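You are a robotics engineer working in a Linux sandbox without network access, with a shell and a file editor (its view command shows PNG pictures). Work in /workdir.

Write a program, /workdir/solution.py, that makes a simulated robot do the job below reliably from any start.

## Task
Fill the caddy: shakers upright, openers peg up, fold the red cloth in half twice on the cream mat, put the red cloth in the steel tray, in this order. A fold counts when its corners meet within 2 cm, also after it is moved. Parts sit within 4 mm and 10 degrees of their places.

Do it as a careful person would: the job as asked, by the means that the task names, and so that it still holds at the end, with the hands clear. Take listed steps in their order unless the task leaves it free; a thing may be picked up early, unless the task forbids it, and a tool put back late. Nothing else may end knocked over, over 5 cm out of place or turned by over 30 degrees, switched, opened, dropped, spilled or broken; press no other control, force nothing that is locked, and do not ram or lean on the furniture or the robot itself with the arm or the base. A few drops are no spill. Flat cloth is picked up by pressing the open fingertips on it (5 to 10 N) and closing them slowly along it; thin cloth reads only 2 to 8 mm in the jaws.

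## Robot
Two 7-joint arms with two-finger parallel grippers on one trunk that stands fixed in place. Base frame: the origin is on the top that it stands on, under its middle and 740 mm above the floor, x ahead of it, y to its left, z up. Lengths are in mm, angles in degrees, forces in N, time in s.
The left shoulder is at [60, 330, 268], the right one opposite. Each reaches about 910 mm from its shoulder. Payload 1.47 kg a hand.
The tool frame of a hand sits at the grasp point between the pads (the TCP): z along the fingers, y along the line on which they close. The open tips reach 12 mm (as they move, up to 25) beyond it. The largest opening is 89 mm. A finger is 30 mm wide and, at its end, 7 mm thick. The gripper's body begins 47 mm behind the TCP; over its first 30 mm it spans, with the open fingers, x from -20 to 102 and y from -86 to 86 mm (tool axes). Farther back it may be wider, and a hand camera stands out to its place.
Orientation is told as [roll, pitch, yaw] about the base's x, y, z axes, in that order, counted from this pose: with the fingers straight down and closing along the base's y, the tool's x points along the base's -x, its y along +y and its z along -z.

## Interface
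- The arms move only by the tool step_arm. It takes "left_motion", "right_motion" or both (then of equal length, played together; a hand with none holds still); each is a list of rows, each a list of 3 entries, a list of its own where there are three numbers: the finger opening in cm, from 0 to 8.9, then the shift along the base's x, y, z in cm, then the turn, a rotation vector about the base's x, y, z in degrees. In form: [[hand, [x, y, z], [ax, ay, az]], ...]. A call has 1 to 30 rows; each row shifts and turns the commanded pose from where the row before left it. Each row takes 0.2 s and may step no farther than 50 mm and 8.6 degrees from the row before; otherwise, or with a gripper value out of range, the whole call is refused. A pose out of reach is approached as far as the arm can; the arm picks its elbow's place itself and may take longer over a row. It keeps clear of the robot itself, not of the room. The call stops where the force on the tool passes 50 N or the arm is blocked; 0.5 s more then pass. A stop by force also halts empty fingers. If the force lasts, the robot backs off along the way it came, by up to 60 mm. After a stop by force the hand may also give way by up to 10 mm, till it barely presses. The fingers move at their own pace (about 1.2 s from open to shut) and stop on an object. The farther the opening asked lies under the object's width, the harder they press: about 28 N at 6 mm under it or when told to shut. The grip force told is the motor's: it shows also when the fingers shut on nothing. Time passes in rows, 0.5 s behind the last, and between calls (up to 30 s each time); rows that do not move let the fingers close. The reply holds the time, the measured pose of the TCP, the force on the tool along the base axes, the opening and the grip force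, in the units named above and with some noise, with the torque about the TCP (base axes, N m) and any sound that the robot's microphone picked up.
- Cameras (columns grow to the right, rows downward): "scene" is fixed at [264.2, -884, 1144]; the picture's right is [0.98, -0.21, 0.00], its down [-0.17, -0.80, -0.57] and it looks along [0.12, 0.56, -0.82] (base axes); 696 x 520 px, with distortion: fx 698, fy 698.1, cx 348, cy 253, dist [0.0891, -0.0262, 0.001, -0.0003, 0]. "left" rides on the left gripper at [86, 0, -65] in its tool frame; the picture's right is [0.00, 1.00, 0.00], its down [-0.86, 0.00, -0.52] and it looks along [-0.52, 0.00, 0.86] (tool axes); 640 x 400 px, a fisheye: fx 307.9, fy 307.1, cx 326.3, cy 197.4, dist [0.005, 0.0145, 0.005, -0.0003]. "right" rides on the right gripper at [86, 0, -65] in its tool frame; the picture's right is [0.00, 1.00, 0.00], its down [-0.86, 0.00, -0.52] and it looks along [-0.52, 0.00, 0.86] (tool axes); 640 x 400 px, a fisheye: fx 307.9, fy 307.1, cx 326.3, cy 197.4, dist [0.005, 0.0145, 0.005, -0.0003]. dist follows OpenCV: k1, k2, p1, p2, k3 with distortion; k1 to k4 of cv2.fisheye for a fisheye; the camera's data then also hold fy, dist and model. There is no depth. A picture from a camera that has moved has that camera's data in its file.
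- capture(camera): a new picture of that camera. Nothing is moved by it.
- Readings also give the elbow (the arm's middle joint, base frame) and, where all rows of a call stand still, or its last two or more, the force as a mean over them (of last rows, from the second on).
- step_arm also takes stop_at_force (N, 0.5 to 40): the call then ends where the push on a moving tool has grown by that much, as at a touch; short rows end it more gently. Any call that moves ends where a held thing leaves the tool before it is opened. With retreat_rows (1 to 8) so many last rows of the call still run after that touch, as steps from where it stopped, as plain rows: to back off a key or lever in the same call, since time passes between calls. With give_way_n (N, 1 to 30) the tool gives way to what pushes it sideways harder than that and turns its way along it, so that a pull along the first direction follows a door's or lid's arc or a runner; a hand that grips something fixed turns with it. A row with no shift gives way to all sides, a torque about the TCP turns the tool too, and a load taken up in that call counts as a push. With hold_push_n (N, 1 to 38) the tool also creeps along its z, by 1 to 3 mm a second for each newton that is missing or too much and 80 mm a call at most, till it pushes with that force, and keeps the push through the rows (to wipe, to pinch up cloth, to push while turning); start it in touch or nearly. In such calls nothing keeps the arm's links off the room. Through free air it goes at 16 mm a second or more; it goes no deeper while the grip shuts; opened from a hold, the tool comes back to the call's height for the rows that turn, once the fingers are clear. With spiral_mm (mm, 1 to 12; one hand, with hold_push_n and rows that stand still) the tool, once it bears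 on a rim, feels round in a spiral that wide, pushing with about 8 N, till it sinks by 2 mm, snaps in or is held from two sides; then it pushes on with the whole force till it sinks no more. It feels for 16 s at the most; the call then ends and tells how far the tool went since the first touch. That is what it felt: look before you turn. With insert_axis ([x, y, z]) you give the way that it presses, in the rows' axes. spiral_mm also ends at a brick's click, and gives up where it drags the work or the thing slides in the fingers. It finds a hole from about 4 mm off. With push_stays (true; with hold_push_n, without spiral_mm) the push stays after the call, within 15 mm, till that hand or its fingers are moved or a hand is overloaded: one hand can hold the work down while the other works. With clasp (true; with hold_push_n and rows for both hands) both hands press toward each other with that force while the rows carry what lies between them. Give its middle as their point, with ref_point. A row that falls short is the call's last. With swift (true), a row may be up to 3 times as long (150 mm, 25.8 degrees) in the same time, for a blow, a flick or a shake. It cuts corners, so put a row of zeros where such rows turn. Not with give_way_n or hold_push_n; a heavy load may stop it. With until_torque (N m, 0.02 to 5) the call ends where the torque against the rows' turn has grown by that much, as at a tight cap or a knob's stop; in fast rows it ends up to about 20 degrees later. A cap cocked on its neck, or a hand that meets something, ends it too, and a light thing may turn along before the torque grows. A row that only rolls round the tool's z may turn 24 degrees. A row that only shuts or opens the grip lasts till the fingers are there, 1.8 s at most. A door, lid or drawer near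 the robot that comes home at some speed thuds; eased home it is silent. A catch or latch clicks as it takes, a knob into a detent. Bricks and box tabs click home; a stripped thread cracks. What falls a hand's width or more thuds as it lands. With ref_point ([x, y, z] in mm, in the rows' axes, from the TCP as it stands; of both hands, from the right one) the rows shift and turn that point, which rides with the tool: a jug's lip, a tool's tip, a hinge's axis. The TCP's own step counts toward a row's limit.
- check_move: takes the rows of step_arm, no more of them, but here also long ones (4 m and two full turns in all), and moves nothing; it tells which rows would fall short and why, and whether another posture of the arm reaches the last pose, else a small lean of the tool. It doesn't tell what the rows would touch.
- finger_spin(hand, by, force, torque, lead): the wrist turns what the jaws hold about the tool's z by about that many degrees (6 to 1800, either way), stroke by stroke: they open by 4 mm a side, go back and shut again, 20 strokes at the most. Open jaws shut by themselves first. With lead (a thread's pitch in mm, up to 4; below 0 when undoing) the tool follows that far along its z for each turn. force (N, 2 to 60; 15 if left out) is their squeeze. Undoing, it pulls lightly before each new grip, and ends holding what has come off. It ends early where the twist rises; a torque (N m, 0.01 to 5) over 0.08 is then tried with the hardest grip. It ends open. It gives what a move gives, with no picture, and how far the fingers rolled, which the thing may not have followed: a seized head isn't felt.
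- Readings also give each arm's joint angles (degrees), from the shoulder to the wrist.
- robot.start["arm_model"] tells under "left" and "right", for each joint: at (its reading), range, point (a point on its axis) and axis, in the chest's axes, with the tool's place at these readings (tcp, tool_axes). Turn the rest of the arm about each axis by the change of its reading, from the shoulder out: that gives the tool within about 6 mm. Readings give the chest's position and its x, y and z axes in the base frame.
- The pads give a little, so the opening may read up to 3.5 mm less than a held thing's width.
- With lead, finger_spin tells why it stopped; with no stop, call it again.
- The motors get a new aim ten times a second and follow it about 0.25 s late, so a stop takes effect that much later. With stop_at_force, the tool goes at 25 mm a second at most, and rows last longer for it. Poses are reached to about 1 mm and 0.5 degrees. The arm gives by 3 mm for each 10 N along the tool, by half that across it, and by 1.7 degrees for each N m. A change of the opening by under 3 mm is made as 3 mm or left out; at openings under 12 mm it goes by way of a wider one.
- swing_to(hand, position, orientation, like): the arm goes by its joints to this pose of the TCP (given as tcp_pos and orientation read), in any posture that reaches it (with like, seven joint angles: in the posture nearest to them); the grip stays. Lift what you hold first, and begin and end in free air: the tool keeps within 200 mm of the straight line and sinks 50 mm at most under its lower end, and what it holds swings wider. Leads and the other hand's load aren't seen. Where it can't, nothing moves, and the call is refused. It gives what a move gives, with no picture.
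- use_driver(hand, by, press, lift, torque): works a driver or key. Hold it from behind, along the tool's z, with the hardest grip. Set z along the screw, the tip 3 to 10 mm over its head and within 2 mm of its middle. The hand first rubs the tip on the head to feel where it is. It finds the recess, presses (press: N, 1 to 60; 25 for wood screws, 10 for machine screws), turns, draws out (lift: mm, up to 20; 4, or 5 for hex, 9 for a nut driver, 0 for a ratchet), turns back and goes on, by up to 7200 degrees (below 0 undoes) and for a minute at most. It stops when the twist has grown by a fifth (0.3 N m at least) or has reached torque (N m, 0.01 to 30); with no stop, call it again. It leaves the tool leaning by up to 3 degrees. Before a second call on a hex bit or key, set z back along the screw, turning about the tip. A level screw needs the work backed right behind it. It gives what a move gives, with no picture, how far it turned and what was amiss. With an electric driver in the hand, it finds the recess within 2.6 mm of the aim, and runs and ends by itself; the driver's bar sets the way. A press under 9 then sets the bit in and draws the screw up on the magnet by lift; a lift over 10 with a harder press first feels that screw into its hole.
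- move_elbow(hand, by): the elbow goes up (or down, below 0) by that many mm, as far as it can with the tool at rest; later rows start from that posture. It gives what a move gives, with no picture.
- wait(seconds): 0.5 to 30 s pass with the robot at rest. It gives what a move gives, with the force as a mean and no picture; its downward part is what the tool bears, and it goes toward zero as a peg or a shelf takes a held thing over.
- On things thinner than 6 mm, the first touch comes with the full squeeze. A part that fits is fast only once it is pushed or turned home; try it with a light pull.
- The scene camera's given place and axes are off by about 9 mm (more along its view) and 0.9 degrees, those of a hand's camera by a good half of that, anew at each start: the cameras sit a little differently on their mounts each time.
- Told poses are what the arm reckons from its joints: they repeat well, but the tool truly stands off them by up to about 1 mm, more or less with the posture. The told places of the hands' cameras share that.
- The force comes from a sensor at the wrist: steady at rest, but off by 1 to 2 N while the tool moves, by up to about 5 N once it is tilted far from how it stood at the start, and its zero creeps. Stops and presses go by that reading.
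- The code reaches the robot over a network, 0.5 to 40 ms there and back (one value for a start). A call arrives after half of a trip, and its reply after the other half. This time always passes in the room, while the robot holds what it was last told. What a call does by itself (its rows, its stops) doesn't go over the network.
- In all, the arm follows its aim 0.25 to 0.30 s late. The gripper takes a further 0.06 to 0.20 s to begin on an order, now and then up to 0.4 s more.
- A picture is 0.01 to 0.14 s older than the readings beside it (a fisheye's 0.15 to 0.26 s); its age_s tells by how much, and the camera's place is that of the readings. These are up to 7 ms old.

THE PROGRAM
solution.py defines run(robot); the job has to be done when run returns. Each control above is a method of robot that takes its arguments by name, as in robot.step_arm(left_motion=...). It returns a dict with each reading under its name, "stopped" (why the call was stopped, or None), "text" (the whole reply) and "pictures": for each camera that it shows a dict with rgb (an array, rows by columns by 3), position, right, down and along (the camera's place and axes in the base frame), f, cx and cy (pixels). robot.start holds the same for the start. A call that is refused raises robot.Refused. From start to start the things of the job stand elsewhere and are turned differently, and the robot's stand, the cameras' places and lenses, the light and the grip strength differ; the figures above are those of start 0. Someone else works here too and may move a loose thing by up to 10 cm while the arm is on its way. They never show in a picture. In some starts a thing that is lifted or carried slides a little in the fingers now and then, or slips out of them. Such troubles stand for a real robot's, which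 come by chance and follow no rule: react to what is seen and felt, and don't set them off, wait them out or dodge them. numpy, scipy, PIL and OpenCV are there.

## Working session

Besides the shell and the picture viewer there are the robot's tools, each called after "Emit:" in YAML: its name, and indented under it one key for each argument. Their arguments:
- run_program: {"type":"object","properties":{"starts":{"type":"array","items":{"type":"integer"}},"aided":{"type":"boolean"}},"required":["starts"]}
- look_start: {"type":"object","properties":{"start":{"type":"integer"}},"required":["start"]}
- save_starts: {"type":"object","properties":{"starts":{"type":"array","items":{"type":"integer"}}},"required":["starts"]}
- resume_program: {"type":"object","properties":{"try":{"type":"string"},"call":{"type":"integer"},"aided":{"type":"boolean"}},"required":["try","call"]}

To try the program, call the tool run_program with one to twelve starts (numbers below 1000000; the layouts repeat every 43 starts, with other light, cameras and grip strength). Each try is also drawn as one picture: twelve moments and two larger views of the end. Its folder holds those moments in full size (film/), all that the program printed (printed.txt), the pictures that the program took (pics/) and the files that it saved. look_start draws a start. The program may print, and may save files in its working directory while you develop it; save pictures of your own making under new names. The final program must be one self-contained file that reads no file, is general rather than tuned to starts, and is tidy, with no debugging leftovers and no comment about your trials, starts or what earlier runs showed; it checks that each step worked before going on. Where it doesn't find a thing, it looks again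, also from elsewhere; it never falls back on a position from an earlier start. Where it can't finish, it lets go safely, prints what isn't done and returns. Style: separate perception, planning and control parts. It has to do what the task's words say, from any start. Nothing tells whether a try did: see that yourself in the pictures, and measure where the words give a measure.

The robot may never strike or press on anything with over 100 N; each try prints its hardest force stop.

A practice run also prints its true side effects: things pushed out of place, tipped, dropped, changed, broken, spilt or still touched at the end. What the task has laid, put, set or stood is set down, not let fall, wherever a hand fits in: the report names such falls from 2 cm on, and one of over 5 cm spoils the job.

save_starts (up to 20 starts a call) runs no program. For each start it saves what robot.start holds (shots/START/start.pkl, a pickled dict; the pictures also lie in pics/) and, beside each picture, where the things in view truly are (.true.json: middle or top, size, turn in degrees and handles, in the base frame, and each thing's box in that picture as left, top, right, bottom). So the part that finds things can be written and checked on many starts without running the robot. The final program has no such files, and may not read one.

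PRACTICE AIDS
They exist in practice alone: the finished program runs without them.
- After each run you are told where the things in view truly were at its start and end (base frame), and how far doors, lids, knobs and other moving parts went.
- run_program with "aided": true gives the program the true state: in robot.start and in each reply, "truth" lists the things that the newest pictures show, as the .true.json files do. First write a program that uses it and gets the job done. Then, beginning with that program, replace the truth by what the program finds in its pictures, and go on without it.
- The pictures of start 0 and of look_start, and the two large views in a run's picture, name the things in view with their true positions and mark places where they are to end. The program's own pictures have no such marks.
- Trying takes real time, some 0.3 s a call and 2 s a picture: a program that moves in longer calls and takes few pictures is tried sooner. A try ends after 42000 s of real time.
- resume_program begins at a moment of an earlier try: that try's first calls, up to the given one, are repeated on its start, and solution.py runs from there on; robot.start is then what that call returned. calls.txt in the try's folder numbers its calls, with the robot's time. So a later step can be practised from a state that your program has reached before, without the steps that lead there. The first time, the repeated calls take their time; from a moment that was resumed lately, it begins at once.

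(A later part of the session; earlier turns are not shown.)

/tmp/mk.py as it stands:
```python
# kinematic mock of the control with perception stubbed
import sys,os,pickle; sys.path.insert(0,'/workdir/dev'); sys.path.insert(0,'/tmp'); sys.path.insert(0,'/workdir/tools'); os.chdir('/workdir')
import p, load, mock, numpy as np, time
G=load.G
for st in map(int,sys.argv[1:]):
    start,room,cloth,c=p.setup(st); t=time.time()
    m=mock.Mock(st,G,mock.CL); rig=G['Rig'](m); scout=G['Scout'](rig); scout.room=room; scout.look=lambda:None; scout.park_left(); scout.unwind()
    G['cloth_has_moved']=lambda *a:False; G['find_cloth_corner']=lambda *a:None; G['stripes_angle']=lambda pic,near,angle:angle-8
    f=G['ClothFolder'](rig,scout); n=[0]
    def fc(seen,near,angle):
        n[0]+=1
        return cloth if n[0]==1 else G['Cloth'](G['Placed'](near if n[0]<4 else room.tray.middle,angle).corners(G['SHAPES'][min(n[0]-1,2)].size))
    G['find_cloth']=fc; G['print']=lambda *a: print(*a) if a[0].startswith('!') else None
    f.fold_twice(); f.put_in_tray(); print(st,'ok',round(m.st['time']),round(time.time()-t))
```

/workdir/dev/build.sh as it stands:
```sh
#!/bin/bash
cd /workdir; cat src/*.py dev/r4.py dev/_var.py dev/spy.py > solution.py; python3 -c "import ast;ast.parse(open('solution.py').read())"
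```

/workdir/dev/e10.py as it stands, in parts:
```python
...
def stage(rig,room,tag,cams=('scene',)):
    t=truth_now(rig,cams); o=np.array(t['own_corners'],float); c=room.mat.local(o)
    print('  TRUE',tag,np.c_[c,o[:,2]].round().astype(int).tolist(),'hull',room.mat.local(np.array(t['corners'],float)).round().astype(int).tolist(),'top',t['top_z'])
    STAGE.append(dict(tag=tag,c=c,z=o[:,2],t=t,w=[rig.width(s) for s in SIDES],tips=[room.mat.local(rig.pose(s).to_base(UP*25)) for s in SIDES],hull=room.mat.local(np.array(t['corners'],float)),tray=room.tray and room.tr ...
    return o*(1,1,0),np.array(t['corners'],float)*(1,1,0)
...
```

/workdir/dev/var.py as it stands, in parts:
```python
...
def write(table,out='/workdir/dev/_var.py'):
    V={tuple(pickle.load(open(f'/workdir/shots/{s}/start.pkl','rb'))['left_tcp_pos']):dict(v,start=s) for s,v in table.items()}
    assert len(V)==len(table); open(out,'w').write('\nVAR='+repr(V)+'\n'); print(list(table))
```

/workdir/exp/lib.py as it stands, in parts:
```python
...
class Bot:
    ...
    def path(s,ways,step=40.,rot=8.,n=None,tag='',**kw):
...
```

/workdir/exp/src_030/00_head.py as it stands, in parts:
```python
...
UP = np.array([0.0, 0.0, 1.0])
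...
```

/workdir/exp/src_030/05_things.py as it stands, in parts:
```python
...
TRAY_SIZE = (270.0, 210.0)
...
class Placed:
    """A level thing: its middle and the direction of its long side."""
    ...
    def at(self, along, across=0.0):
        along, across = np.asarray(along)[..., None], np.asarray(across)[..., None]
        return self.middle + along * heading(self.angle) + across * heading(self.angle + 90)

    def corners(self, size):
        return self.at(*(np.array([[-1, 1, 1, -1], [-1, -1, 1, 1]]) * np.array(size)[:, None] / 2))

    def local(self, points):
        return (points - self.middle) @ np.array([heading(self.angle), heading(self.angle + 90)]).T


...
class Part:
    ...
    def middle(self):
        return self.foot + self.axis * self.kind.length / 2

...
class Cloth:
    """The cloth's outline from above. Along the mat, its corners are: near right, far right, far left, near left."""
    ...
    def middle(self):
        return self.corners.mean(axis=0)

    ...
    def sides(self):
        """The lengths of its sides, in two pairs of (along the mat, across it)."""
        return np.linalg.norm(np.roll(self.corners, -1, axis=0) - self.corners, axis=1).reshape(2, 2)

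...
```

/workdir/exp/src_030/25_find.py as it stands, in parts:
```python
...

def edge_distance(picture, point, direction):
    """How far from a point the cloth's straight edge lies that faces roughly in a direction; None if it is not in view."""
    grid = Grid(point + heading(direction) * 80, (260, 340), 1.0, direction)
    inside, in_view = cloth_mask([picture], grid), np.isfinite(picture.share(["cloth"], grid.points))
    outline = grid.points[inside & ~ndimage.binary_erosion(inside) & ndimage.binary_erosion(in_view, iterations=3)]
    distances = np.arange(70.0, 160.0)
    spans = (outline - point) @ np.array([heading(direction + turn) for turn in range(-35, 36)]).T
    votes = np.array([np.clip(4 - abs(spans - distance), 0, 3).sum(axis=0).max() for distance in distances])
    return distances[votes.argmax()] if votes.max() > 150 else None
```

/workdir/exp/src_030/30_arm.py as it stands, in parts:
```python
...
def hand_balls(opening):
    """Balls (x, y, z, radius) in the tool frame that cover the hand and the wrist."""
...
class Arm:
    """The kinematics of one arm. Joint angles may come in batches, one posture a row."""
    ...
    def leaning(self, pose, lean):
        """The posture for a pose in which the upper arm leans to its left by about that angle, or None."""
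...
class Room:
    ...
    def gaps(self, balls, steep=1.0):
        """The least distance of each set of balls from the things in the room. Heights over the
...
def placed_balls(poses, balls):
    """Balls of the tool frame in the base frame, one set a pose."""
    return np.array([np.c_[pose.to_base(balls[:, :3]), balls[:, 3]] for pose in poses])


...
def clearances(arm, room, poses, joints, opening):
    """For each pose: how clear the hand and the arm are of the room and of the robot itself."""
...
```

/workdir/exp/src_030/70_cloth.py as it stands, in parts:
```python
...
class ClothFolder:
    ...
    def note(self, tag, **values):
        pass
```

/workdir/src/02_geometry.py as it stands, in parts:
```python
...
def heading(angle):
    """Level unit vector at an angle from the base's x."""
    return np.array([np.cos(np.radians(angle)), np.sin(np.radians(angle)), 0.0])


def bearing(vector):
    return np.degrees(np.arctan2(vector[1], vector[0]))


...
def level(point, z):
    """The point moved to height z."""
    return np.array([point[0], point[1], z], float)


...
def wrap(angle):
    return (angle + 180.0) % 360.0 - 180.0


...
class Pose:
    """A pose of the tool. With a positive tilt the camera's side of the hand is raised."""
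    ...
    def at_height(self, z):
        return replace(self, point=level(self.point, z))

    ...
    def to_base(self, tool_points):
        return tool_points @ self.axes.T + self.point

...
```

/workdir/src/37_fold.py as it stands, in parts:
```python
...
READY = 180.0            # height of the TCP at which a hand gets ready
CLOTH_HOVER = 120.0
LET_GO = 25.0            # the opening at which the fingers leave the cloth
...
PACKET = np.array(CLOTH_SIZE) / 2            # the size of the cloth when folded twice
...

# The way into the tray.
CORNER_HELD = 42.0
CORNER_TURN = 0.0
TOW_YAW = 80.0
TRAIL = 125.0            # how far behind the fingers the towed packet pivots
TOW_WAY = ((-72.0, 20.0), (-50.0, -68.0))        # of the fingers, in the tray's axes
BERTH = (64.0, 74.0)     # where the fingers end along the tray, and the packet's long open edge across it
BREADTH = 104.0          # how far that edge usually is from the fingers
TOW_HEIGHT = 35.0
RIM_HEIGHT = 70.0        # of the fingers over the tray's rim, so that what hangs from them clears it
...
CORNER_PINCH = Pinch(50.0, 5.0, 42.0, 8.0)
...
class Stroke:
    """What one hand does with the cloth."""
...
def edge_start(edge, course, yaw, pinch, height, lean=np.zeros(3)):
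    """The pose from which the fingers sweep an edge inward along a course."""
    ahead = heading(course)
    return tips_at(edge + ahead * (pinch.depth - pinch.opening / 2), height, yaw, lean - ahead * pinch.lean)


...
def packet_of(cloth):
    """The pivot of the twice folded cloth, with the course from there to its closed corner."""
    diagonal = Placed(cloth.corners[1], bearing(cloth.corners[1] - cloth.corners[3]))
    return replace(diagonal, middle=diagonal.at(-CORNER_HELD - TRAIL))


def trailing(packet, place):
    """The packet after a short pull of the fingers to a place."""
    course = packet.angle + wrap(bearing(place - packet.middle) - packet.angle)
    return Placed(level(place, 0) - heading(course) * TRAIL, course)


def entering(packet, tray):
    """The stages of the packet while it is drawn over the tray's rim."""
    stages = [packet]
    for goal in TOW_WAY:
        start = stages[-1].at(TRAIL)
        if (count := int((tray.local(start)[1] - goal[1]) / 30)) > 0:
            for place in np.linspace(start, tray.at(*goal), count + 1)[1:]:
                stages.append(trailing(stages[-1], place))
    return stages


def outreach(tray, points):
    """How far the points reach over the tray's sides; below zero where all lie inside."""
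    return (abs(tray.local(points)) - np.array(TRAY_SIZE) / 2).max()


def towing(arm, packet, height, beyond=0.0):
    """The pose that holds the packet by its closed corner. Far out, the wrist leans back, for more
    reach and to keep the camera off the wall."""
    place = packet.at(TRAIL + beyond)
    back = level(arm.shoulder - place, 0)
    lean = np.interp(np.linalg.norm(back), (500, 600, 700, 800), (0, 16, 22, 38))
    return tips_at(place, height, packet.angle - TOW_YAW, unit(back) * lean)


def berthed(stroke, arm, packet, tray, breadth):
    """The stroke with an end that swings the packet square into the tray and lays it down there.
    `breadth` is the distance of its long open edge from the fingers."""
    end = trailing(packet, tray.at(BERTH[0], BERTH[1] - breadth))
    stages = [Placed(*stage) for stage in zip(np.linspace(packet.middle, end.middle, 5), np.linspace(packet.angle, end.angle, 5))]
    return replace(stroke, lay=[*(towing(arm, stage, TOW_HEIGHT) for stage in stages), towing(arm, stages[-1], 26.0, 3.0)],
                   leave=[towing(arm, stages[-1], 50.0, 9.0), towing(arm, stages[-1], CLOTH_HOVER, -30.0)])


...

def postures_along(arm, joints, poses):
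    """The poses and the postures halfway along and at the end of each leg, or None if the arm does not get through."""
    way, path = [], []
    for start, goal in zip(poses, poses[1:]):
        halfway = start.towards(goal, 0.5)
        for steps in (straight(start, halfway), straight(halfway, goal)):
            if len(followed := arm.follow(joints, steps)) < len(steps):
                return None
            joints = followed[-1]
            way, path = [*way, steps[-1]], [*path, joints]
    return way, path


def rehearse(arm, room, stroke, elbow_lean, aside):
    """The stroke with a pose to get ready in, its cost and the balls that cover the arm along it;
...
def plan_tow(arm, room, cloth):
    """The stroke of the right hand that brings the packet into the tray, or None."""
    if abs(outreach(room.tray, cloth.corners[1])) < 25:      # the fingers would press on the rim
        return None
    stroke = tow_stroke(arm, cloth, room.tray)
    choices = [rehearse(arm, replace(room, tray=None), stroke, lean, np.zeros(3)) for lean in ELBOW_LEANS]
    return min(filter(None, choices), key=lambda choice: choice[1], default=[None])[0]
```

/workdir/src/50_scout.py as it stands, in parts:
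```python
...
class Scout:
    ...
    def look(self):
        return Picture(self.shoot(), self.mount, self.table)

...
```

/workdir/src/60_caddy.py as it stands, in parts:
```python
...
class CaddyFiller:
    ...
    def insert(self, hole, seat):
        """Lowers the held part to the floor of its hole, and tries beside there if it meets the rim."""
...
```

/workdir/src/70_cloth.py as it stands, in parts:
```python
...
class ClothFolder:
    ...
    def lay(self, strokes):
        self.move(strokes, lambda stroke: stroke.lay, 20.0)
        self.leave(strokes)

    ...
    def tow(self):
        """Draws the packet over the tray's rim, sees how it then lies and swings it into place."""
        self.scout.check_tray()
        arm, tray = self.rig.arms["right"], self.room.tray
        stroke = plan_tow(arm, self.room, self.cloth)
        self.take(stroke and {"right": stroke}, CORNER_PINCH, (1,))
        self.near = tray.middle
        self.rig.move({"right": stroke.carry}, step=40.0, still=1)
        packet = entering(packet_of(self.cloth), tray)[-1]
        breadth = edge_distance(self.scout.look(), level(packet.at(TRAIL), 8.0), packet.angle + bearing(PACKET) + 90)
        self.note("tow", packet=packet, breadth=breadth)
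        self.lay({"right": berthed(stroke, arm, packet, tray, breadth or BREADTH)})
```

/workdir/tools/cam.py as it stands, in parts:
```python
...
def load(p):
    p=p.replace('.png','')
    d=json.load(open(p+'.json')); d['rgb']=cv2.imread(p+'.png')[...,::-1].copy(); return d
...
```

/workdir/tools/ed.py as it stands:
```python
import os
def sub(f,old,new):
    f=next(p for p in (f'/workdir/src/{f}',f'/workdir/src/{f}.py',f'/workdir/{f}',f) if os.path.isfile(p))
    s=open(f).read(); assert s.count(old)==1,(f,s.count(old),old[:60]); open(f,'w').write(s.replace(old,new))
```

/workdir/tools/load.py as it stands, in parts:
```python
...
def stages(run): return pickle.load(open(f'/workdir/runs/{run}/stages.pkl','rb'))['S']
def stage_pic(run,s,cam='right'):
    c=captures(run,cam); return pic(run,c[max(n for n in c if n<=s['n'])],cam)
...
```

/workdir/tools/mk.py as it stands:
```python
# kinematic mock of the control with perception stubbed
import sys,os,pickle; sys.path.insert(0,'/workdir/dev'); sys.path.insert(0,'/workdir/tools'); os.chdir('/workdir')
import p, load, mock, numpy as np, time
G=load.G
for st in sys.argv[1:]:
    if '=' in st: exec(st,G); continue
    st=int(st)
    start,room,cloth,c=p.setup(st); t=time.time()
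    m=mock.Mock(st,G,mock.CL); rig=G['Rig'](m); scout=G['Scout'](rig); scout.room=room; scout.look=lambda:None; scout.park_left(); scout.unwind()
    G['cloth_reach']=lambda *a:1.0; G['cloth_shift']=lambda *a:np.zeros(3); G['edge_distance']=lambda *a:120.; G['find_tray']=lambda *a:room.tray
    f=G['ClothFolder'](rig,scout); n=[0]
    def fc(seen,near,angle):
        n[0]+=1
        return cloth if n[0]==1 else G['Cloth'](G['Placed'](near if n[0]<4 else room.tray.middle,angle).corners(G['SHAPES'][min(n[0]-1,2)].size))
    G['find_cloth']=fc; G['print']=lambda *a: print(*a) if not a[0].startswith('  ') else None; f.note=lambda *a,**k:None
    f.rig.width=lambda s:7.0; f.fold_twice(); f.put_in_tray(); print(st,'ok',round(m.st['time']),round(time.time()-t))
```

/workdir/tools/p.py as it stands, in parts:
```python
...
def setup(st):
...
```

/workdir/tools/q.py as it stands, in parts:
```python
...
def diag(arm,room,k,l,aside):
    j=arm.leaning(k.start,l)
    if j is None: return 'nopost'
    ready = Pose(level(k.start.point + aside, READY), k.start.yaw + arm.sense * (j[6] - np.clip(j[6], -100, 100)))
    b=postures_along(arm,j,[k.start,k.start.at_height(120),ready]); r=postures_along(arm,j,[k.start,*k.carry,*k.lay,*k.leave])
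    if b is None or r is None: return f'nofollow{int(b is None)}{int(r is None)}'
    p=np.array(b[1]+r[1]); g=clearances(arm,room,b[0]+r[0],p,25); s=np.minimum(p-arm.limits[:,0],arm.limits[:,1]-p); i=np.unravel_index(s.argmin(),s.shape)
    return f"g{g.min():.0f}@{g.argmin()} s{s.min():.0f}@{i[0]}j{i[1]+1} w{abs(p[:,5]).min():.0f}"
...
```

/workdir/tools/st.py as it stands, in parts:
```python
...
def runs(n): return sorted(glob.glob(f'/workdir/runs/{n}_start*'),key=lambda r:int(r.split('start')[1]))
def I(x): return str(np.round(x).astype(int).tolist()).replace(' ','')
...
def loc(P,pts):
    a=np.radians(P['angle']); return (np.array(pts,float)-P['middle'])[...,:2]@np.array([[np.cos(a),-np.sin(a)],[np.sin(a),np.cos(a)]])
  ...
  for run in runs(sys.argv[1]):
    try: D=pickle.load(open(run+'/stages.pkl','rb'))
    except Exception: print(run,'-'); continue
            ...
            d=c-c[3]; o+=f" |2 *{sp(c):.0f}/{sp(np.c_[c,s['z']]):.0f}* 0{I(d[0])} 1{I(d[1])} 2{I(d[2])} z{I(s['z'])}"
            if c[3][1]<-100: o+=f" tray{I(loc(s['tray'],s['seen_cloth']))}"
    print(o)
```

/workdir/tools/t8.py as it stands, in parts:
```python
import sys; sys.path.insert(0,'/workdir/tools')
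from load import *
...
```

View /workdir/view/tw.png

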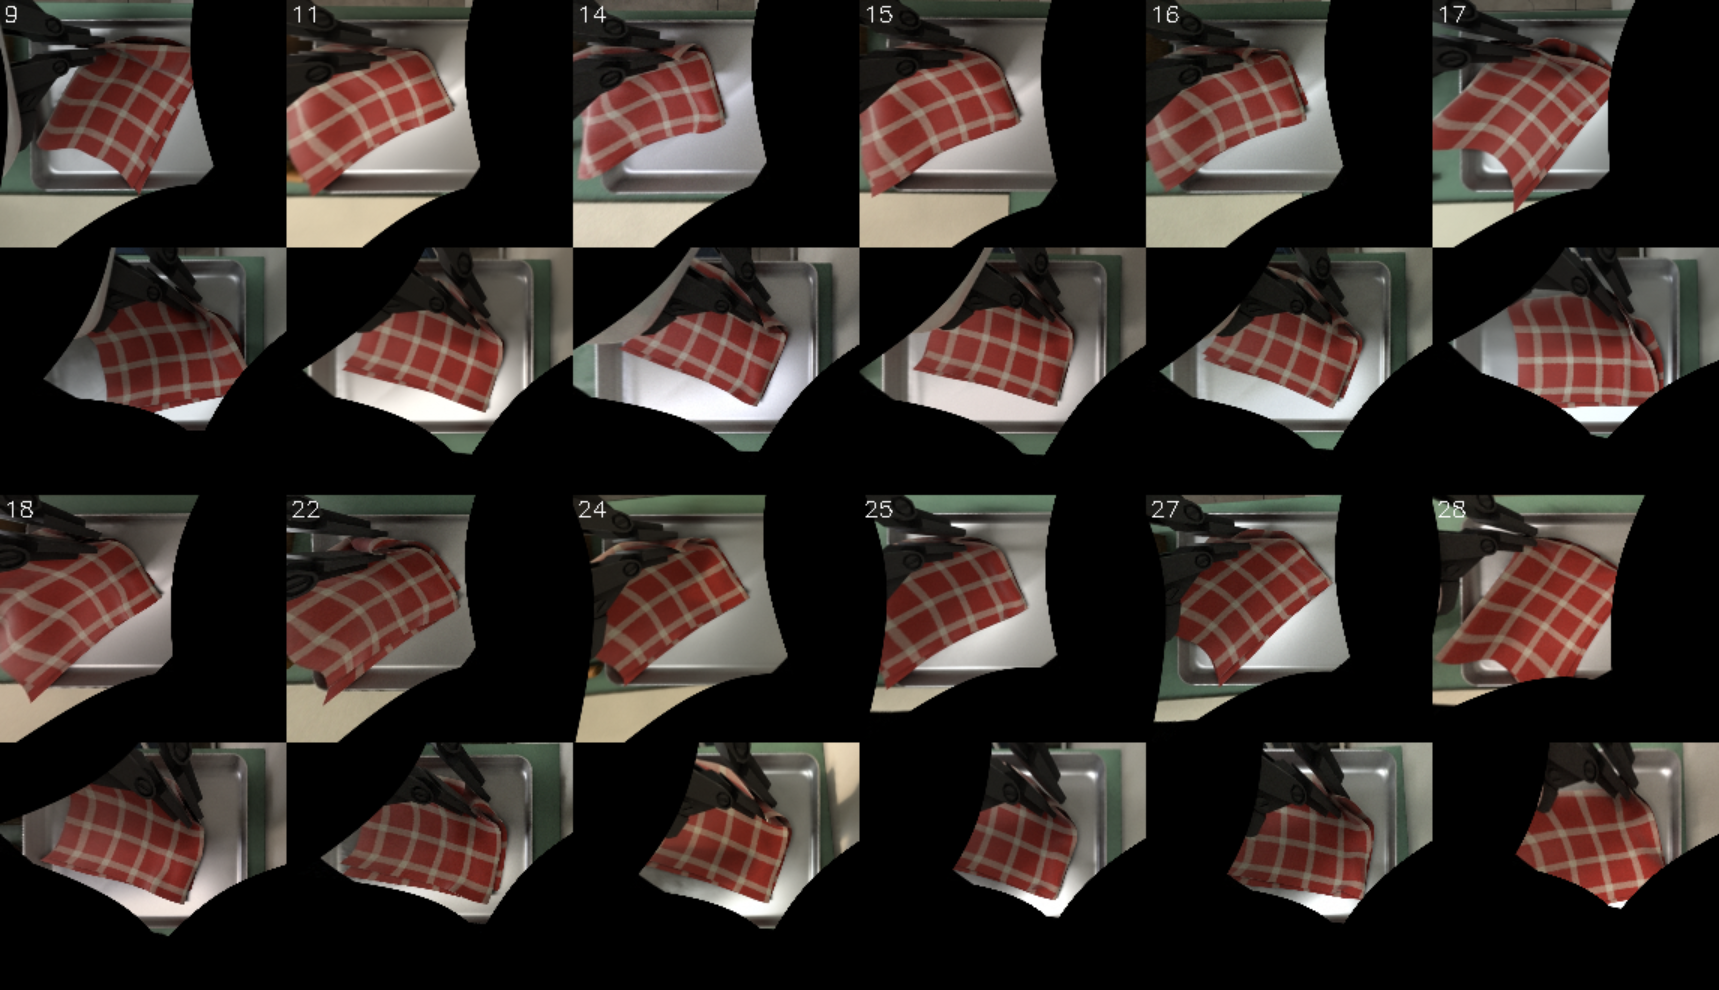

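```bash
cd /workdir && python3 - <<'EOF'
import sys; sys.path.insert(0,'tools')
from ed import sub
f='src/25_find.py'
sub(f,'''def edge_distance(picture, point, direction):
    """How far from a point the cloth's straight edge lies that faces roughly in a direction; None if it is not in view."""
''','''def find_cloth_edge(picture, point, direction):
    """The cloth's straight edge that faces roughly in a direction: how far it is from a point and
    by how much it is turned from that direction. None if it is not in view."""
''')
sub(f,'''    distances = np.arange(70.0, 160.0)
    spans = (outline - point) @ np.array([heading(direction + turn) for turn in range(-35, 36)]).T
    votes = np.array([np.clip(4 - abs(spans - distance), 0, 3).sum(axis=0).max() for distance in distances])
    return distances[votes.argmax()] if votes.max() > 150 else None
''','''    distances, turns = np.arange(70.0, 160.0), np.arange(-40.0, 31.0)
    spans = (outline - point) @ np.array([heading(direction + turn) for turn in turns]).T
    votes = np.array([np.clip(6 - abs(spans - distance), 0, 4).sum(axis=0) for distance in distances])
    row, column = np.unravel_index(votes.argmax(), votes.shape)
    return (distances[row], turns[column]) if votes.max() > 200 else None
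''')
EOF
python3 - <<'EOF'
import sys; sys.path.insert(0,'/workdir/tools')
from load import *
from st import runs,I,sp,loc
X=[]
for n in ('033','032'):
  for r in runs(n):
    D=pickle.load(open(r+'/stages.pkl','rb')); S=D['S']; T=[s['tag'] for s in S]; j=T.index('tow'); m2,pre,lift,tow,laid,fin=S[j-3:j+3]
    tr=Placed(**tow['tray']); k=tr.local(fin['seen_cloth']); pk=Placed(**tow['packet']); run=r.split('/')[-1]
    e=find_cloth_edge(stage_pic(run,tow),level(pk.at(125),8),pk.angle+49+90)
    H1=Pose(**laid['poses'][0]).to_base(UP*25); c1=bearing(H1-pk.middle)
    e2=find_cloth_edge(stage_pic(run,laid),level(H1,8),c1+49+90)
    ang=bearing(k[1]+k[2]-k[0]-k[3]); left=bearing(k[2]-k[3]); h=Placed(level(np.r_[k.mean(0),0],0),ang).local(np.r_[tr.local(H1),0])
    true=wrap(ang+tr.angle-c1-49)
    print(r[-11:].replace('_start','/'),e and I(e),e2 and I(e2),'true turn %.0f (left edge %.0f)'%(true,true+left-ang),'H',I(h)); X.append([*e,true,*h])
X=np.array(X); print(np.polyfit(X[:,1],X[:,2],1),np.std(X[:,2]-np.polyval(np.polyfit(X[:,1],X[:,2],1),X[:,1])),np.polyfit(X[:,0],X[:,4],1),np.std(X[:,4]-np.polyval(np.polyfit(X[:,0],X[:,4],1),X[:,0])),X.mean(0),X.std(0))
EOF
```

```text
/033/9 [125,-32] [120,-24] true turn -23 (left edge -25) H [44,-53]
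033/11 [107,1] [109,-2] true turn -1 (left edge -1) H [56,-42]
033/14 [112,13] [110,6] true turn 6 (left edge 6) H [61,-42]
033/15 [116,6] [113,-1] true turn -1 (left edge -1) H [61,-44]
033/16 [111,8] [111,5] true turn 3 (left edge 5) H [55,-44]
033/17 [112,-22] [116,-17] true turn -12 (left edge -11) H [54,-55]
033/18 [98,-8] [103,-3] true turn -3 (left edge -2) H [79,-34]
033/22 [116,-9] [118,-4] true turn -3 (left edge -4) H [55,-45]
033/24 [108,0] [108,3] true turn 3 (left edge 4) H [59,-41]
033/25 [111,2] [108,0] true turn 3 (left edge 2) H [55,-40]
033/27 [108,-12] [105,-9] true turn -6 (left edge -8) H [49,-37]
033/28 [127,-31] None true turn -25 (left edge -24) H [68,-57]
/032/0 [112,-22] None true turn -11 (left edge -12) H [53,-52]
/032/1 [125,-22] [126,-17] true turn -15 (left edge -15) H [65,-55]
/032/2 [116,-20] [118,-14] true turn -9 (left edge -5) H [64,-59]
/032/3 [110,-17] [115,-8] true turn -8 (left edge -7) H [66,-45]
/032/4 [118,-18] None true turn -13 (left edge -14) H [67,-47]
/032/5 [95,-18] [95,-11] true turn -9 (left edge -11) H [65,-29]
/032/7 [108,-29] None true turn -14 (left edge -18) H [54,-43]
/032/8 [109,-15] [112,-9] true turn -8 (left edge -9) H [52,-46]
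032/10 [134,30] None true turn -23 (left edge -22) H [58,-55]
032/13 [105,-18] [109,-8] true turn -7 (left edge -8) H [52,-43]
032/20 [106,-13] [99,-11] true turn -8 (left edge -9) H [52,-32]
032/31 [115,-19] [116,-13] true turn -8 (left edge -3) H [63,-58]
[ 0.26782887 -5.01893585] 7.172047763223254 [-0.73096192 36.5658377 ] 5.152022335440935 [112.66666667 -11.04166667  -7.97621301  58.57474166 -45.78920566] [ 8.62972898 14.76335318  8.18979844  7.46783711  8.14458346]
```

```bash
cd /workdir && python3 - <<'EOF'
import sys,re; sys.path.insert(0,'tools')
from ed import sub
sub('src/25_find.py','''np.arange(-40.0, 31.0)''','''np.arange(-45.0, 31.0)''')
sub('src/25_find.py','''if votes.max() > 200 else None''','''if votes.max() > 200 and turns[column] < 25 else None''')
f='src/37_fold.py'; s=open(f).read()
a=s.index('# The way into the tray.'); b=s.index('TOW_HEIGHT = 35.0')
s=s[:a]+'''# The way into the tray.
CORNER_HELD = 42.0       # how far inside the packet's closed corner the fingers shut
CORNER_TURN = 32.0       # of their sweep, toward the soft second crease: the stiff first one would roll over
TOW_YAW = 102.0          # of the hand, to the right of its course
TRAIL = 125.0            # how far behind the fingers the towed packet pivots
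ASKEW = 48.0             # the usual angle between the packet's length and its course
BREADTH = 111.0          # the usual distance of its long open edge from the fingers
ENTERED = (-66.0, -15.0)     # where the fingers stop for a look at that edge, in the tray's axes
'''+s[b:]
a=s.index('def entering('); b=s.index('def outreach(')
s=s[:a]+'''def entering(packet, tray):
    """The stages of the packet while it is drawn over the tray's rim."""
    stages, count = [packet], int((tray.local(packet.at(TRAIL))[1] - ENTERED[1]) / 30)
    for place in np.linspace(packet.at(TRAIL), tray.at(*ENTERED), max(count, 0) + 1)[1:]:
        stages.append(trailing(stages[-1], place))
    return stages


'''+s[b:]
a=s.index('def berthed('); b=s.index('def postures_along(')
s=s[:a]+'''def berths(packet, tray, breadth, askew):
    """Ways to end the tow, as (cost, stage after a further straight pull, last stage). The cost is
    low where the packet ends far from the tray's sides."""
    for pull, along, across in itertools.product(range(0, 61, 10), (42, 52, 62), range(-70, -9, 3)):
        start, place = replace(packet, middle=packet.at(pull)), tray.at(along, across)
        if pull == 0 or np.linalg.norm(level(place - start.middle, 0)) > TRAIL + 30:
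            end = trailing(start, place)
            axes = Placed(place, end.angle + askew)
            outline = replace(axes, middle=axes.at(38 - PACKET[0] / 2, breadth + 3 - PACKET[1] / 2)).corners(PACKET)
            yield outreach(tray, outline) + abs(along - 52) / 5 + abs(pull - 20) / 20, start, end


def berthed(stroke, arm, room, packet, edge=None):
    """The stroke with an end that swings the packet square into the tray and lays it down there.
    `edge` tells how its long open edge was seen to lie; some of that turn wears off on the way."""
    breadth, turn = edge or (BREADTH, 0.0)
    walled = replace(room, tray=None)
    for _, start, end in sorted(berths(packet, room.tray, breadth, ASKEW + 0.62 * turn), key=lambda berth: berth[0]):
        down = towing(arm, end, 26.0, 3.0)
        if walled.gaps(placed_balls([down], hand_balls(LET_GO))).min() > 6:
            break
    stages = [Placed(*stage) for stage in zip(np.linspace(start.middle, end.middle, 5), np.linspace(start.angle, end.angle, 5))]
    return replace(stroke, lay=[*(towing(arm, stage, TOW_HEIGHT) for stage in stages), down],
                   leave=[towing(arm, end, 50.0, 9.0), towing(arm, end, CLOTH_HOVER, -30.0)])


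def tow_stroke(arm, room, cloth):
    """The stroke that draws the packet into the tray by its closed corner, where no layer can stay behind."""
    stages = entering(packet_of(cloth), room.tray)
    course = stages[0].angle + 180 - CORNER_TURN
    start = edge_start(stages[0].at(TRAIL) - heading(course) * CORNER_PINCH.depth, course, course - 270, CORNER_PINCH, 19.0)
    before_rim = [room.tray.local(stage.at(TRAIL))[1] - TRAY_SIZE[1] / 2 for stage in stages]
    heights = np.interp(before_rim, (-120, -50, 45, 105), (TOW_HEIGHT, RIM_HEIGHT, RIM_HEIGHT, TOW_HEIGHT + 10))
    stroke = Stroke(start, heading(course), UP * 20, [towing(arm, *step) for step in zip(stages, heights)], [], [])
    return berthed(stroke, arm, room, stages[-1])


'''+s[b:]
s=s.replace('''    if abs(outreach(room.tray, cloth.corners[1])) < 25:      # the fingers would press on the rim
        return None
    stroke = tow_stroke(arm, cloth, room.tray)
''','''    stroke = tow_stroke(arm, room, cloth)
    if abs(outreach(room.tray, stroke.start.point)) < 40:      # the fingers would press on the rim
        return None
''')
open(f,'w').write(s)
sub('src/70_cloth.py','''        breadth = edge_distance(self.scout.look(), level(packet.at(TRAIL), 8.0), packet.angle + bearing(PACKET) + 90)
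        self.note("tow", packet=packet, breadth=breadth)
        self.lay({"right": berthed(stroke, arm, packet, tray, breadth or BREADTH)})
''','''        edge = find_cloth_edge(self.scout.look(), level(packet.at(TRAIL), 8.0), packet.angle + ASKEW + 90)
        self.note("tow", packet=packet, breadth=edge and edge[0], edge=edge)
        self.lay({"right": berthed(stroke, arm, self.room, packet, edge)})
''')
sub('tools/mk.py',"G['edge_distance']=lambda *a:120.","G['find_cloth_edge']=lambda *a:(120.,0.)")
EOF
python3 - <<'EOF'
import sys,time; sys.path.insert(0,'/workdir/tools')
from load import *
import load,p
from st import I
for st in (0,22,14,4,9,13):
    start,room,cloth,c=p.setup(st); arm=Arm(start,'right'); tr=room.tray
    pk=Cloth(Placed(room.mat.at((120 if st<9 or st>13 else 180)-75,84),room.mat.angle).corners((191,141))); t=time.time(); s=plan_tow(arm,room,pk); t=time.time()-t
    if s is None: print(st,'NONE'); continue
    packet=entering(packet_of(pk),tr)[-1]; o=[]
    for e in ((111,0),(110,14),(112,-15),(125,-32),(98,-8)):
        b=berthed(s,arm,room,packet,e); H0,H1=[tr.local(q.to_base(UP*25)) for q in (b.lay[0],b.lay[-2])]; course=wrap(b.lay[-1].yaw+TOW_YAW-tr.angle)
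        ok=rehearse(arm,replace(room,tray=None),b,0,np.zeros(3)) is not None
        o.append(f"{I(H0)}{I(H1)} g{course+48+.62*e[1]:.0f}{'' if ok else '!'}")
    print(st,'%.1fs'%t,'c%.0f'%(packet.angle-tr.angle),*o,sep=' | ')
EOF
```

```text
0 | 0.7s | c-77 | [-66,-15][52,-43] g4 | [-66,-15][52,-28] g15 | [-57,-54][52,-43] g1 | [-52,-73][52,-67] g-11 | [-66,-15][52,-31] g1
22 | 0.9s | c-81 | [-66,-15][52,-43] g2 | [-66,-15][52,-31] g13 | [-58,-64][52,-46] g1 | [-56,-74][52,-70] g-13 | [-64,-25][52,-31] g1
14 NONE
4 | 0.8s | c-81 | [-66,-15][52,-43] g4 | [-66,-15][52,-34] g14 | [-58,-64][52,-43] g3 | [-57,-74][52,-70] g-11 | [-64,-25][52,-31] g3
9 | 0.8s | c-89 | [-66,-35][52,-43] g2 | [-66,-15][52,-37] g8 | [-65,-65][62,-43] g2 | [-65,-75][52,-70] g-15 | [-65,-45][52,-31] g2
13 | 0.5s | c-85 | [-65,-25][52,-43] g3 | [-66,-15][52,-37] g11 | [-62,-65][52,-46] g1 | [-61,-75][52,-70] g-13 | [-64,-35][52,-31] g2
```

```bash
cd /workdir && cat > tools/why5.py <<'EOF'
import sys,time; sys.path.insert(0,'/workdir/tools')
from load import *
import load,p
from st import I
def diag(arm,room,k,l):
    j=arm.leaning(k.start,l)
    if j is None: return 'nopost'
    ready = Pose(level(k.start.point, READY), k.start.yaw + arm.sense * (j[6] - np.clip(j[6], -100, 100)))
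    b=postures_along(arm,j,[k.start,k.start.at_height(120),ready]); r=postures_along(arm,j,[k.start,*k.carry,*k.lay,*k.leave])
    if b is None or r is None: return f'nofollow{int(b is None)}{int(r is None)}'
    p=np.array(b[1]+r[1]); g=clearances(arm,room,b[0]+r[0],p,25); s=np.minimum(p-arm.limits[:,0],arm.limits[:,1]-p); i=np.unravel_index(s.argmin(),s.shape)
    return f"g{g.min():.0f}@{g.argmin()}/{len(g)} s{s.min():.0f}@{i[0]}j{i[1]+1} w{abs(p[:,5]).min():.0f}"
for st in sys.argv[1:]:
    if '=' in st: exec(st,load.G); continue
    st=int(st); start,room,cloth,c=p.setup(st); arm=Arm(start,'right')
    pk=Cloth(Placed(room.mat.at(45,84),room.mat.angle).corners((191,141))); k=tow_stroke(arm,room,pk)
    print(st,'tray',I(room.mat.local(room.tray.middle)),round(room.tray.angle-room.mat.angle),*[diag(arm,replace(room,tray=None),k,l) for l in (0,15,-15)],sep=' | ')
EOF
python3 tools/why5.py 14 0 2 5 35 8 21; sed -n 120,156p src/30_arm.py; sed -n 228,240p src/30_arm.py; grep -n "def find_wall" -A22 src/25_find.py
```

```text
14 | tray | [209,-306] | 0 | g4@41/44 s52@27j4 w24 | g4@41/44 s52@27j4 w28 | g4@41/44 s51@27j4 w24
0 | tray | [211,-296] | -3 | g11@41/44 s61@27j4 w20 | g11@41/44 s62@27j4 w24 | g11@41/44 s61@27j4 w21
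2 | tray | [216,-305] | 1 | g5@43/46 s61@28j4 w20 | g5@43/46 s62@28j4 w25 | g5@43/46 s61@29j4 w21
5 | tray | [207,-293] | 1 | g4@41/44 s51@26j4 w24 | g4@41/44 s51@25j4 w28 | g4@41/44 s51@26j4 w24
35 | tray | [200,-287] | 0 | g9@41/44 s50@27j4 w25 | g9@41/44 s51@28j4 w28 | g9@41/44 s50@27j4 w25
8 | tray | [215,-299] | -2 | g8@41/44 s61@27j4 w20 | g8@41/44 s62@27j4 w24 | g8@41/44 s61@27j4 w21
21 | tray | [202,-285] | 6 | g8@41/44 s50@26j4 w24 | g8@41/44 s51@25j4 w28 | g8@41/44 s50@26j4 w25
        spokes = [level(pose.to_base(WRIST) - self.shoulder, 0) for pose in (start, goal)]
        radii, angles = np.linalg.norm(spokes, axis=1), [bearing(spoke) for spoke in spokes]

        def at(share):
            pose = start.towards(goal, share)
            spoke = heading(np.interp(share, (0, 1), angles)) * (np.interp(share, (0, 1), radii) - inward * np.sin(np.pi * share))
            return pose.carrying(WRIST, self.shoulder + spoke).at_height(pose.point[2])

        length = np.linalg.norm(np.diff([at(share).point for share in np.linspace(0, 1, 9)], axis=0), axis=1).sum()
        return [at(share) for share in np.linspace(0, 1, 1 + row_count(start, goal, length / step))[1:]]

    def link_balls(self, joints):
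        """Balls along the upper arm and the forearm, for each posture."""
        points = self.frames(joints)[0]
        chain = [points[:, a] + share * (points[:, b] - points[:, a])
                 for a, b in ((1, 2), (3, 5)) for share in (0.0, 0.25, 0.5, 0.75, 1.0)]
        radii = np.tile([62.0, 55, 50, 50, 55, 55, 50, 45, 45, 48], (len(joints), 1))
        return np.dstack([np.stack(chain, 1), radii])


def row_count(start, goal, least=1.0, turn=8.0):
    """How many rows the turn from start to goal takes, or `least` if that is more."""
    angle = np.hypot(goal.tilt - start.tilt, abs(goal.yaw - start.yaw) + abs(goal.roll - start.roll))
    return int(np.ceil(max(least, angle / turn, 1.0)))


def straight(start, goal, step=40.0):
    count = row_count(start, goal, np.linalg.norm(goal.point - start.point) / step)
    return [start.towards(goal, k / count) for k in range(1, count + 1)]


def outside(*excesses):
    """The distance from a solid, given how far points lie beyond each of its pairs of faces."""
    excesses = np.array(np.broadcast_arrays(*excesses))
    return np.linalg.norm(np.maximum(excesses, 0), axis=0) + np.minimum(excesses.max(axis=0), 0)



def clearances(arm, room, poses, joints, opening):
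    """For each pose: how clear the hand and the arm are of the room and of the robot itself."""
    hand, links = placed_balls(poses, hand_balls(opening)), arm.link_balls(joints)
    spoke = hand[..., :3] - arm.shoulder
    base = outside(np.hypot(spoke[..., 0], spoke[..., 1]) - BASE_RADIUS, spoke[..., 2]) - hand[..., 3]
    upper = links[:, None, :5] - hand[:, :, None] * (1, 1, 1, -1)
    own = np.minimum(base.min(axis=1), (np.linalg.norm(upper[..., :3], axis=-1) - upper[..., 3]).min(axis=(1, 2)))
    return np.min([room.gaps(hand, steep=6.0), room.gaps(links[:, 2:]), own], axis=0)
311:def find_wall(pictures, mat):
312-    """The table's end behind the mat, where the wall stands; its angle points into the wall."""
313-    ahead = Placed(level(mat.middle, 0), mat.angle)
314-    distances = np.arange(MAT_SIZE[0] / 2 + 20, 900, 4.0)
315-    lanes = ahead.at(*np.meshgrid(distances, np.linspace(-100, 100, 9)))
316-    green = np.median(mean_share(pictures, ["table"], lanes), axis=0) > 0.4
317-    return Placed(ahead.at(distances[np.argmax(np.cumsum(green - 0.5))]), mat.angle)
318-
319-
320-def outermost(points, direction):
321-    return points[np.argsort(points @ heading(direction))[-12:]].mean(axis=0) + heading(direction) * 2
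322-
323-
324-def find_cloth(pictures, near, angle):
325-    """The cloth near a place, at that place's height, or None if the pictures do not show all of
326-    its corners. These are counted from the side that runs about along `angle`."""
327-    grid = Grid(near, (640, 640), 1.0)
328-    points = grid.points[cloth_mask(pictures, grid)]
329-    if len(points) < 5000:
330-        return None
331-    angle += wrap(4 * (cv2.minAreaRect(points[:, :2].astype(np.float32))[2] - angle)) / 4
332-    corners = np.array([outermost(points, angle + turn) for turn in (-135, -45, 45, 135)])
333-    round_corners = np.concatenate([ring(corner, 10.0, 8) for corner in corners])
```

```bash
cd /workdir && python3 - <<'EOF'
import sys,re; sys.path.insert(0,'tools')
from ed import sub
f='src/37_fold.py'
sub(f,'''    walled = replace(room, tray=None)
''','')
sub(f,'''        down = towing(arm, end, 26.0, 3.0)
        if walled.gaps(placed_balls([down], hand_balls(LET_GO))).min() > 6:
            break
''','''        leave = [towing(arm, end, 50.0, 9.0), towing(arm, end, CLOTH_HOVER, -30.0)]
        if room.gaps(placed_balls(leave, hand_balls(LET_GO))).min() > 5:
            break
''')
sub(f,'''    return replace(stroke, lay=[*(towing(arm, stage, TOW_HEIGHT) for stage in stages), down],
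                   leave=[towing(arm, end, 50.0, 9.0), towing(arm, end, CLOTH_HOVER, -30.0)])
''','''    return replace(stroke, lay=[*(towing(arm, stage, TOW_HEIGHT) for stage in stages), towing(arm, end, 26.0, 3.0)], leave=leave)
''')
sub(f,'(500, 600, 700, 800), (0, 16, 22, 38)','(480, 570, 700, 800), (0, 18, 23, 38)')
sub(f,'TOW_YAW = 102.0 ','TOW_YAW = 98.0  ')
EOF
cat > tools/why6.py <<'EOF'
import sys,time; sys.path.insert(0,'/workdir/tools')
from load import *
import load,p
from st import I
for st in map(int,sys.argv[1:]):
    start,room,cloth,c=p.setup(st); arm=Arm(start,'right'); tr=room.tray
    pk=Cloth(Placed(room.mat.at((180 if room.mat.middle[0]<300 else 120)-75,84),room.mat.angle).corners((191,141))); t=time.time(); s=plan_tow(arm,room,pk); t=time.time()-t
    if s is None: print(st,'NONE'); continue
    packet=entering(packet_of(pk),tr)[-1]; o=[]
    for e in ((111,0),(110,14),(112,-15),(125,-32),(98,-8)):
        b=berthed(s,arm,room,packet,e); H0,H1=[tr.local(q.to_base(UP*25)) for q in (b.lay[0],b.lay[-2])]; course=wrap(bearing(b.lay[-2].to_base(UP*25)-packet.at(np.linalg.norm(H0-tr.local(packet.at(125)))))-tr.angle)
        ok=rehearse(arm,replace(room,tray=None),b,0,np.zeros(3)) is not None
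        o.append(f"{H0[1]:.0f}{I(H1)}g{course+48+.62*e[1]:.0f}{'' if ok else '!'}")
    print(st,'%.1fs'%t,'c%.0f'%(packet.angle-tr.angle),*o)
EOF
python3 tools/why6.py $(seq 0 42) | cut -c1-110 | awk '/NONE|!/ || NR%5==1'; python3 tools/why5.py 14 0 2 7
```

```text
0 0.7s c-77 -15[52,-43]g2 -15[52,-28]g14 -54[52,-43]g-0 -73[52,-67]g-13 -15[52,-31]g-0
5 0.6s c-81 -15[52,-43]g0 -15[52,-34]g11 -64[52,-43]g0 -74[52,-70]g-15 -25[52,-31]g-1
10 0.6s c-82 -15[52,-43]g-0 -15[52,-34]g10 -65[52,-43]g0 -74[52,-70]g-15 -25[52,-31]g-1
15 1.0s c-79 -15[52,-43]g1 -15[52,-31]g12 -54[52,-46]g-2 -74[52,-70]g-14 -25[52,-31]g0
20 0.6s c-80 -15[52,-43]g1 -15[52,-31]g12 -64[52,-46]g-0 -74[52,-70]g-14 -25[52,-31]g-0
25 0.6s c-81 -15[52,-43]g0 -15[52,-31]g12 -64[52,-46]g-0 -74[52,-70]g-15 -25[52,-31]g-0
30 0.6s c-80 -15[52,-43]g1 -15[52,-31]g12 -64[52,-46]g-0 -74[52,-70]g-15 -25[52,-31]g-0
35 0.6s c-81 -15[52,-43]g0 -15[52,-34]g11 -64[52,-43]g1 -74[52,-70]g-15 -25[52,-31]g-1
40 0.6s c-89 -35[52,-43]g-0 -15[52,-37]g6 -65[62,-43]g0 -75[52,-70]g-17 -45[52,-31]g0
14 | tray | [209,-306] | 0 | g15@41/44 s52@27j4 w14 | g15@41/44 s52@29j4 w19 | g15@41/44 s52@27j4 w15
0 | tray | [211,-296] | -3 | g19@41/44 s56@27j4 w15 | g19@41/44 s57@26j4 w19 | g19@41/44 s56@27j4 w16
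2 | tray | [216,-305] | 1 | g12@43/46 s56@29j4 w15 | g12@43/46 s57@28j4 w19 | g12@43/46 s56@29j4 w16
7 | tray | [206,-292] | -1 | g38@41/44 s56@6j4 w12 | g38@41/44 s56@5j4 w16 | g38@41/44 s56@8j4 w15
```

```bash
cd /workdir && python3 - <<'EOF'
import sys; sys.path.insert(0,'/workdir/tools')
from load import *
from st import runs,I,sp,loc
for n in ('033','032'):
  for r in runs(n):
    D=pickle.load(open(r+'/stages.pkl','rb')); S=D['S']; T=[s['tag'] for s in S]; i=T.index('m1'); m1,pre,lift,t1,t2,t3,laid,op,pat,m2=S[i:i+10]; c=m1['c']
    a=np.radians(m1['mat']['angle']); R=np.array([[np.cos(a),-np.sin(a)],[np.sin(a),np.cos(a)]]); sh=lambda s:None if s['shift'] is None else I(s['shift'][:2]@R)
    seen=loc(m1['mat'],m1['seen_cloth'])
    print(r[-11:].replace('_start','/'),'see3',I(seen[3]-c[0]),*[f"{sh(s)}{I(s['c'][0]-c[0])}" for s in (t1,t2,t3)],'laid',I(laid['c'][0]-c[0]),'tips-c3',I(laid['tips'][0]-laid['c'][3]),'c2-tips',I(laid['c'][2]-laid['tips'][0]),'w',lift['w'][0],'move c2',I(m2['c'][2]-laid['c'][2]),'c3',I(m2['c'][3]-laid['c'][3]),'d',I(m2['c'][2]-m2['c'][3]))
EOF
```

```text
/033/9 see3 [1,0] [-1,1][-1,1] [-2,1][-1,1] [-2,2][-1,4] laid [-1,5] tips-c3 [12,-33] c2-tips [-21,-5] w 6.4 move c2 [-6,34] c3 [0,0] d [-14,-4]
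033/11 see3 [-1,1] [1,7][2,8] [1,8][2,8] [1,9][3,10] laid [3,11] tips-c3 [11,-29] c2-tips [-16,-3] w 6.7 move c2 [-1,34] c3 [0,0] d [-6,2]
033/14 see3 [-1,0] [-3,3][-2,4] [-3,3][-2,4] [-2,5][0,6] laid [0,6] tips-c3 [11,-28] c2-tips [-11,-4] w 6.5 move c2 [-1,35] c3 [0,0] d [-1,3]
033/15 see3 [2,1] [-3,3][-2,3] [-3,3][-2,3] [-3,4][-1,4] laid [-1,4] tips-c3 [14,-28] c2-tips [-14,-3] w 5.9 move c2 [-5,33] c3 [-2,-2] d [-3,4]
033/16 see3 [1,2] [-2,3][0,4] [-2,3][0,4] [-3,2][-1,3] laid [-2,2] tips-c3 [15,-26] c2-tips [-12,-2] w 8.4 move c2 [-7,31] c3 [-1,-1] d [-3,4]
033/17 see3 [-1,1] [-3,5][-2,7] [-2,6][-2,8] [-2,10][1,12] laid [1,17] tips-c3 [7,-33] c2-tips [-15,-5] w 6.5 move c2 [-1,34] c3 [0,-1] d [-9,-3]
033/18 see3 [0,0] [0,4][2,5] [0,5][2,5] [2,6][4,7] laid [6,10] tips-c3 [13,-30] c2-tips [-14,-3] w 6.5 move c2 [2,34] c3 [0,0] d [1,1]
033/22 see3 [2,0] [-3,4][-1,4] [-4,5][-1,5] [-3,7][0,7] laid [3,9] tips-c3 [11,-30] c2-tips [-20,-5] w 6.9 move c2 [-2,33] c3 [-1,0] d [-10,-2]
033/24 see3 [0,-1] [1,6][1,5] [0,5][1,6] [0,5][1,5] laid [0,6] tips-c3 [13,-30] c2-tips [-17,-4] w 6.4 move c2 [-4,33] c3 [-1,-1] d [-7,0]
033/25 see3 [1,2] [-2,3][-1,4] [-2,4][-1,4] [-1,6][1,6] laid [1,8] tips-c3 [13,-27] c2-tips [-14,-4] w 6.1 move c2 [-1,33] c3 [-1,1] d [-1,1]
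033/27 see3 [-3,0] [3,5][2,4] [3,5][2,4] [2,4][1,3] laid [1,2] tips-c3 [12,-25] c2-tips [-10,-2] w 9.2 move c2 [-5,36] c3 [-1,-1] d [-3,10]
033/28 see3 [0,1] [3,7][4,6] [3,7][4,6] [3,4][3,3] laid [2,1] tips-c3 [14,-22] c2-tips [-15,-5] w 6.4 move c2 [-3,33] c3 [-1,-1] d [-4,7]
/032/0 see3 [1,1] [-1,4][0,4] [-1,4][0,5] [1,6][2,7] laid [4,10] tips-c3 [8,-29] c2-tips [-14,-3] w 6.1 move c2 [3,36] c3 [-2,-1] d [-1,5]
/032/1 see3 [2,0] [4,10][5,9] [4,12][5,10] [5,16][6,14] laid [9,19] tips-c3 [8,-29] c2-tips [-20,-3] w 6.3 move c2 [1,34] c3 [1,0] d [-11,2]
/032/2 see3 [0,0] [0,6][2,8] [0,8][2,9] [2,12][4,13] laid [7,18] tips-c3 [4,-32] c2-tips [-20,-3] w 6.8 move c2 [1,34] c3 [-1,0] d [-14,-1]
/032/3 see3 [-2,0] [2,12][3,14] [2,13][3,14] [3,15][4,16] laid [5,19] tips-c3 [7,-30] c2-tips [-17,-3] w 6.8 move c2 [6,34] c3 [0,-1] d [-4,2]
/032/4 see3 [0,0] [2,5][3,6] [2,5][3,6] [1,5][3,6] laid [1,6] tips-c3 [9,-28] c2-tips [-16,-3] w 6.4 move c2 [-3,33] c3 [-3,-1] d [-6,4]
/032/5 see3 [1,1] [1,7][2,7] [1,10][2,10] [3,15][4,14] laid [7,19] tips-c3 [6,-31] c2-tips [-16,-4] w 7.2 move c2 [2,35] c3 [0,0] d [-8,0]
/032/7 see3 [1,-1] [4,5][4,5] [4,6][4,5] [2,6][4,5] laid [6,7] tips-c3 [7,-30] c2-tips [-16,-2] w 6.4 move c2 [6,35] c3 [0,0] d [-3,3]
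/032/8 see3 [0,1] [0,6][1,9] [1,11][2,13] [7,21][9,23] laid [16,32] tips-c3 [1,-37] c2-tips [-16,-3] w 6.4 move c2 [8,35] c3 [0,1] d [-7,-6]
032/10 see3 [1,-1] [1,11][2,12] [0,11][2,12] [-1,11][2,12] laid [2,12] tips-c3 [8,-28] c2-tips [-13,-2] w 6.5 move c2 [1,33] c3 [-1,-1] d [-4,4]
032/13 see3 [2,1] [-2,10][-1,9] [-2,15][-1,15] [-1,21][2,21] laid [6,28] tips-c3 [6,-34] c2-tips [-18,-4] w 6.9 move c2 [6,33] c3 [0,0] d [-6,-5]
032/20 see3 [3,-2] [-3,6][0,4] [-3,10][1,9] [0,17][4,17] laid [9,25] tips-c3 [3,-35] c2-tips [-15,-3] w 6.1 move c2 [5,33] c3 [-1,0] d [-5,-5]
032/31 see3 [2,-1] [-4,3][-1,2] [-4,4][-1,3] [-1,9][3,8] laid [8,14] tips-c3 [3,-32] c2-tips [-18,-4] w 6.4 move c2 [2,34] c3 [-1,-1] d [-11,-1]
```

```bash
cd /workdir && echo 'VAR={}' > dev/_var.py && timeout 400 python3 tools/mk.py 0 9 2>&1 | cut -c1-150; dev/build.sh
```

```text
0 ok 112 16
9 ok 121 27
```

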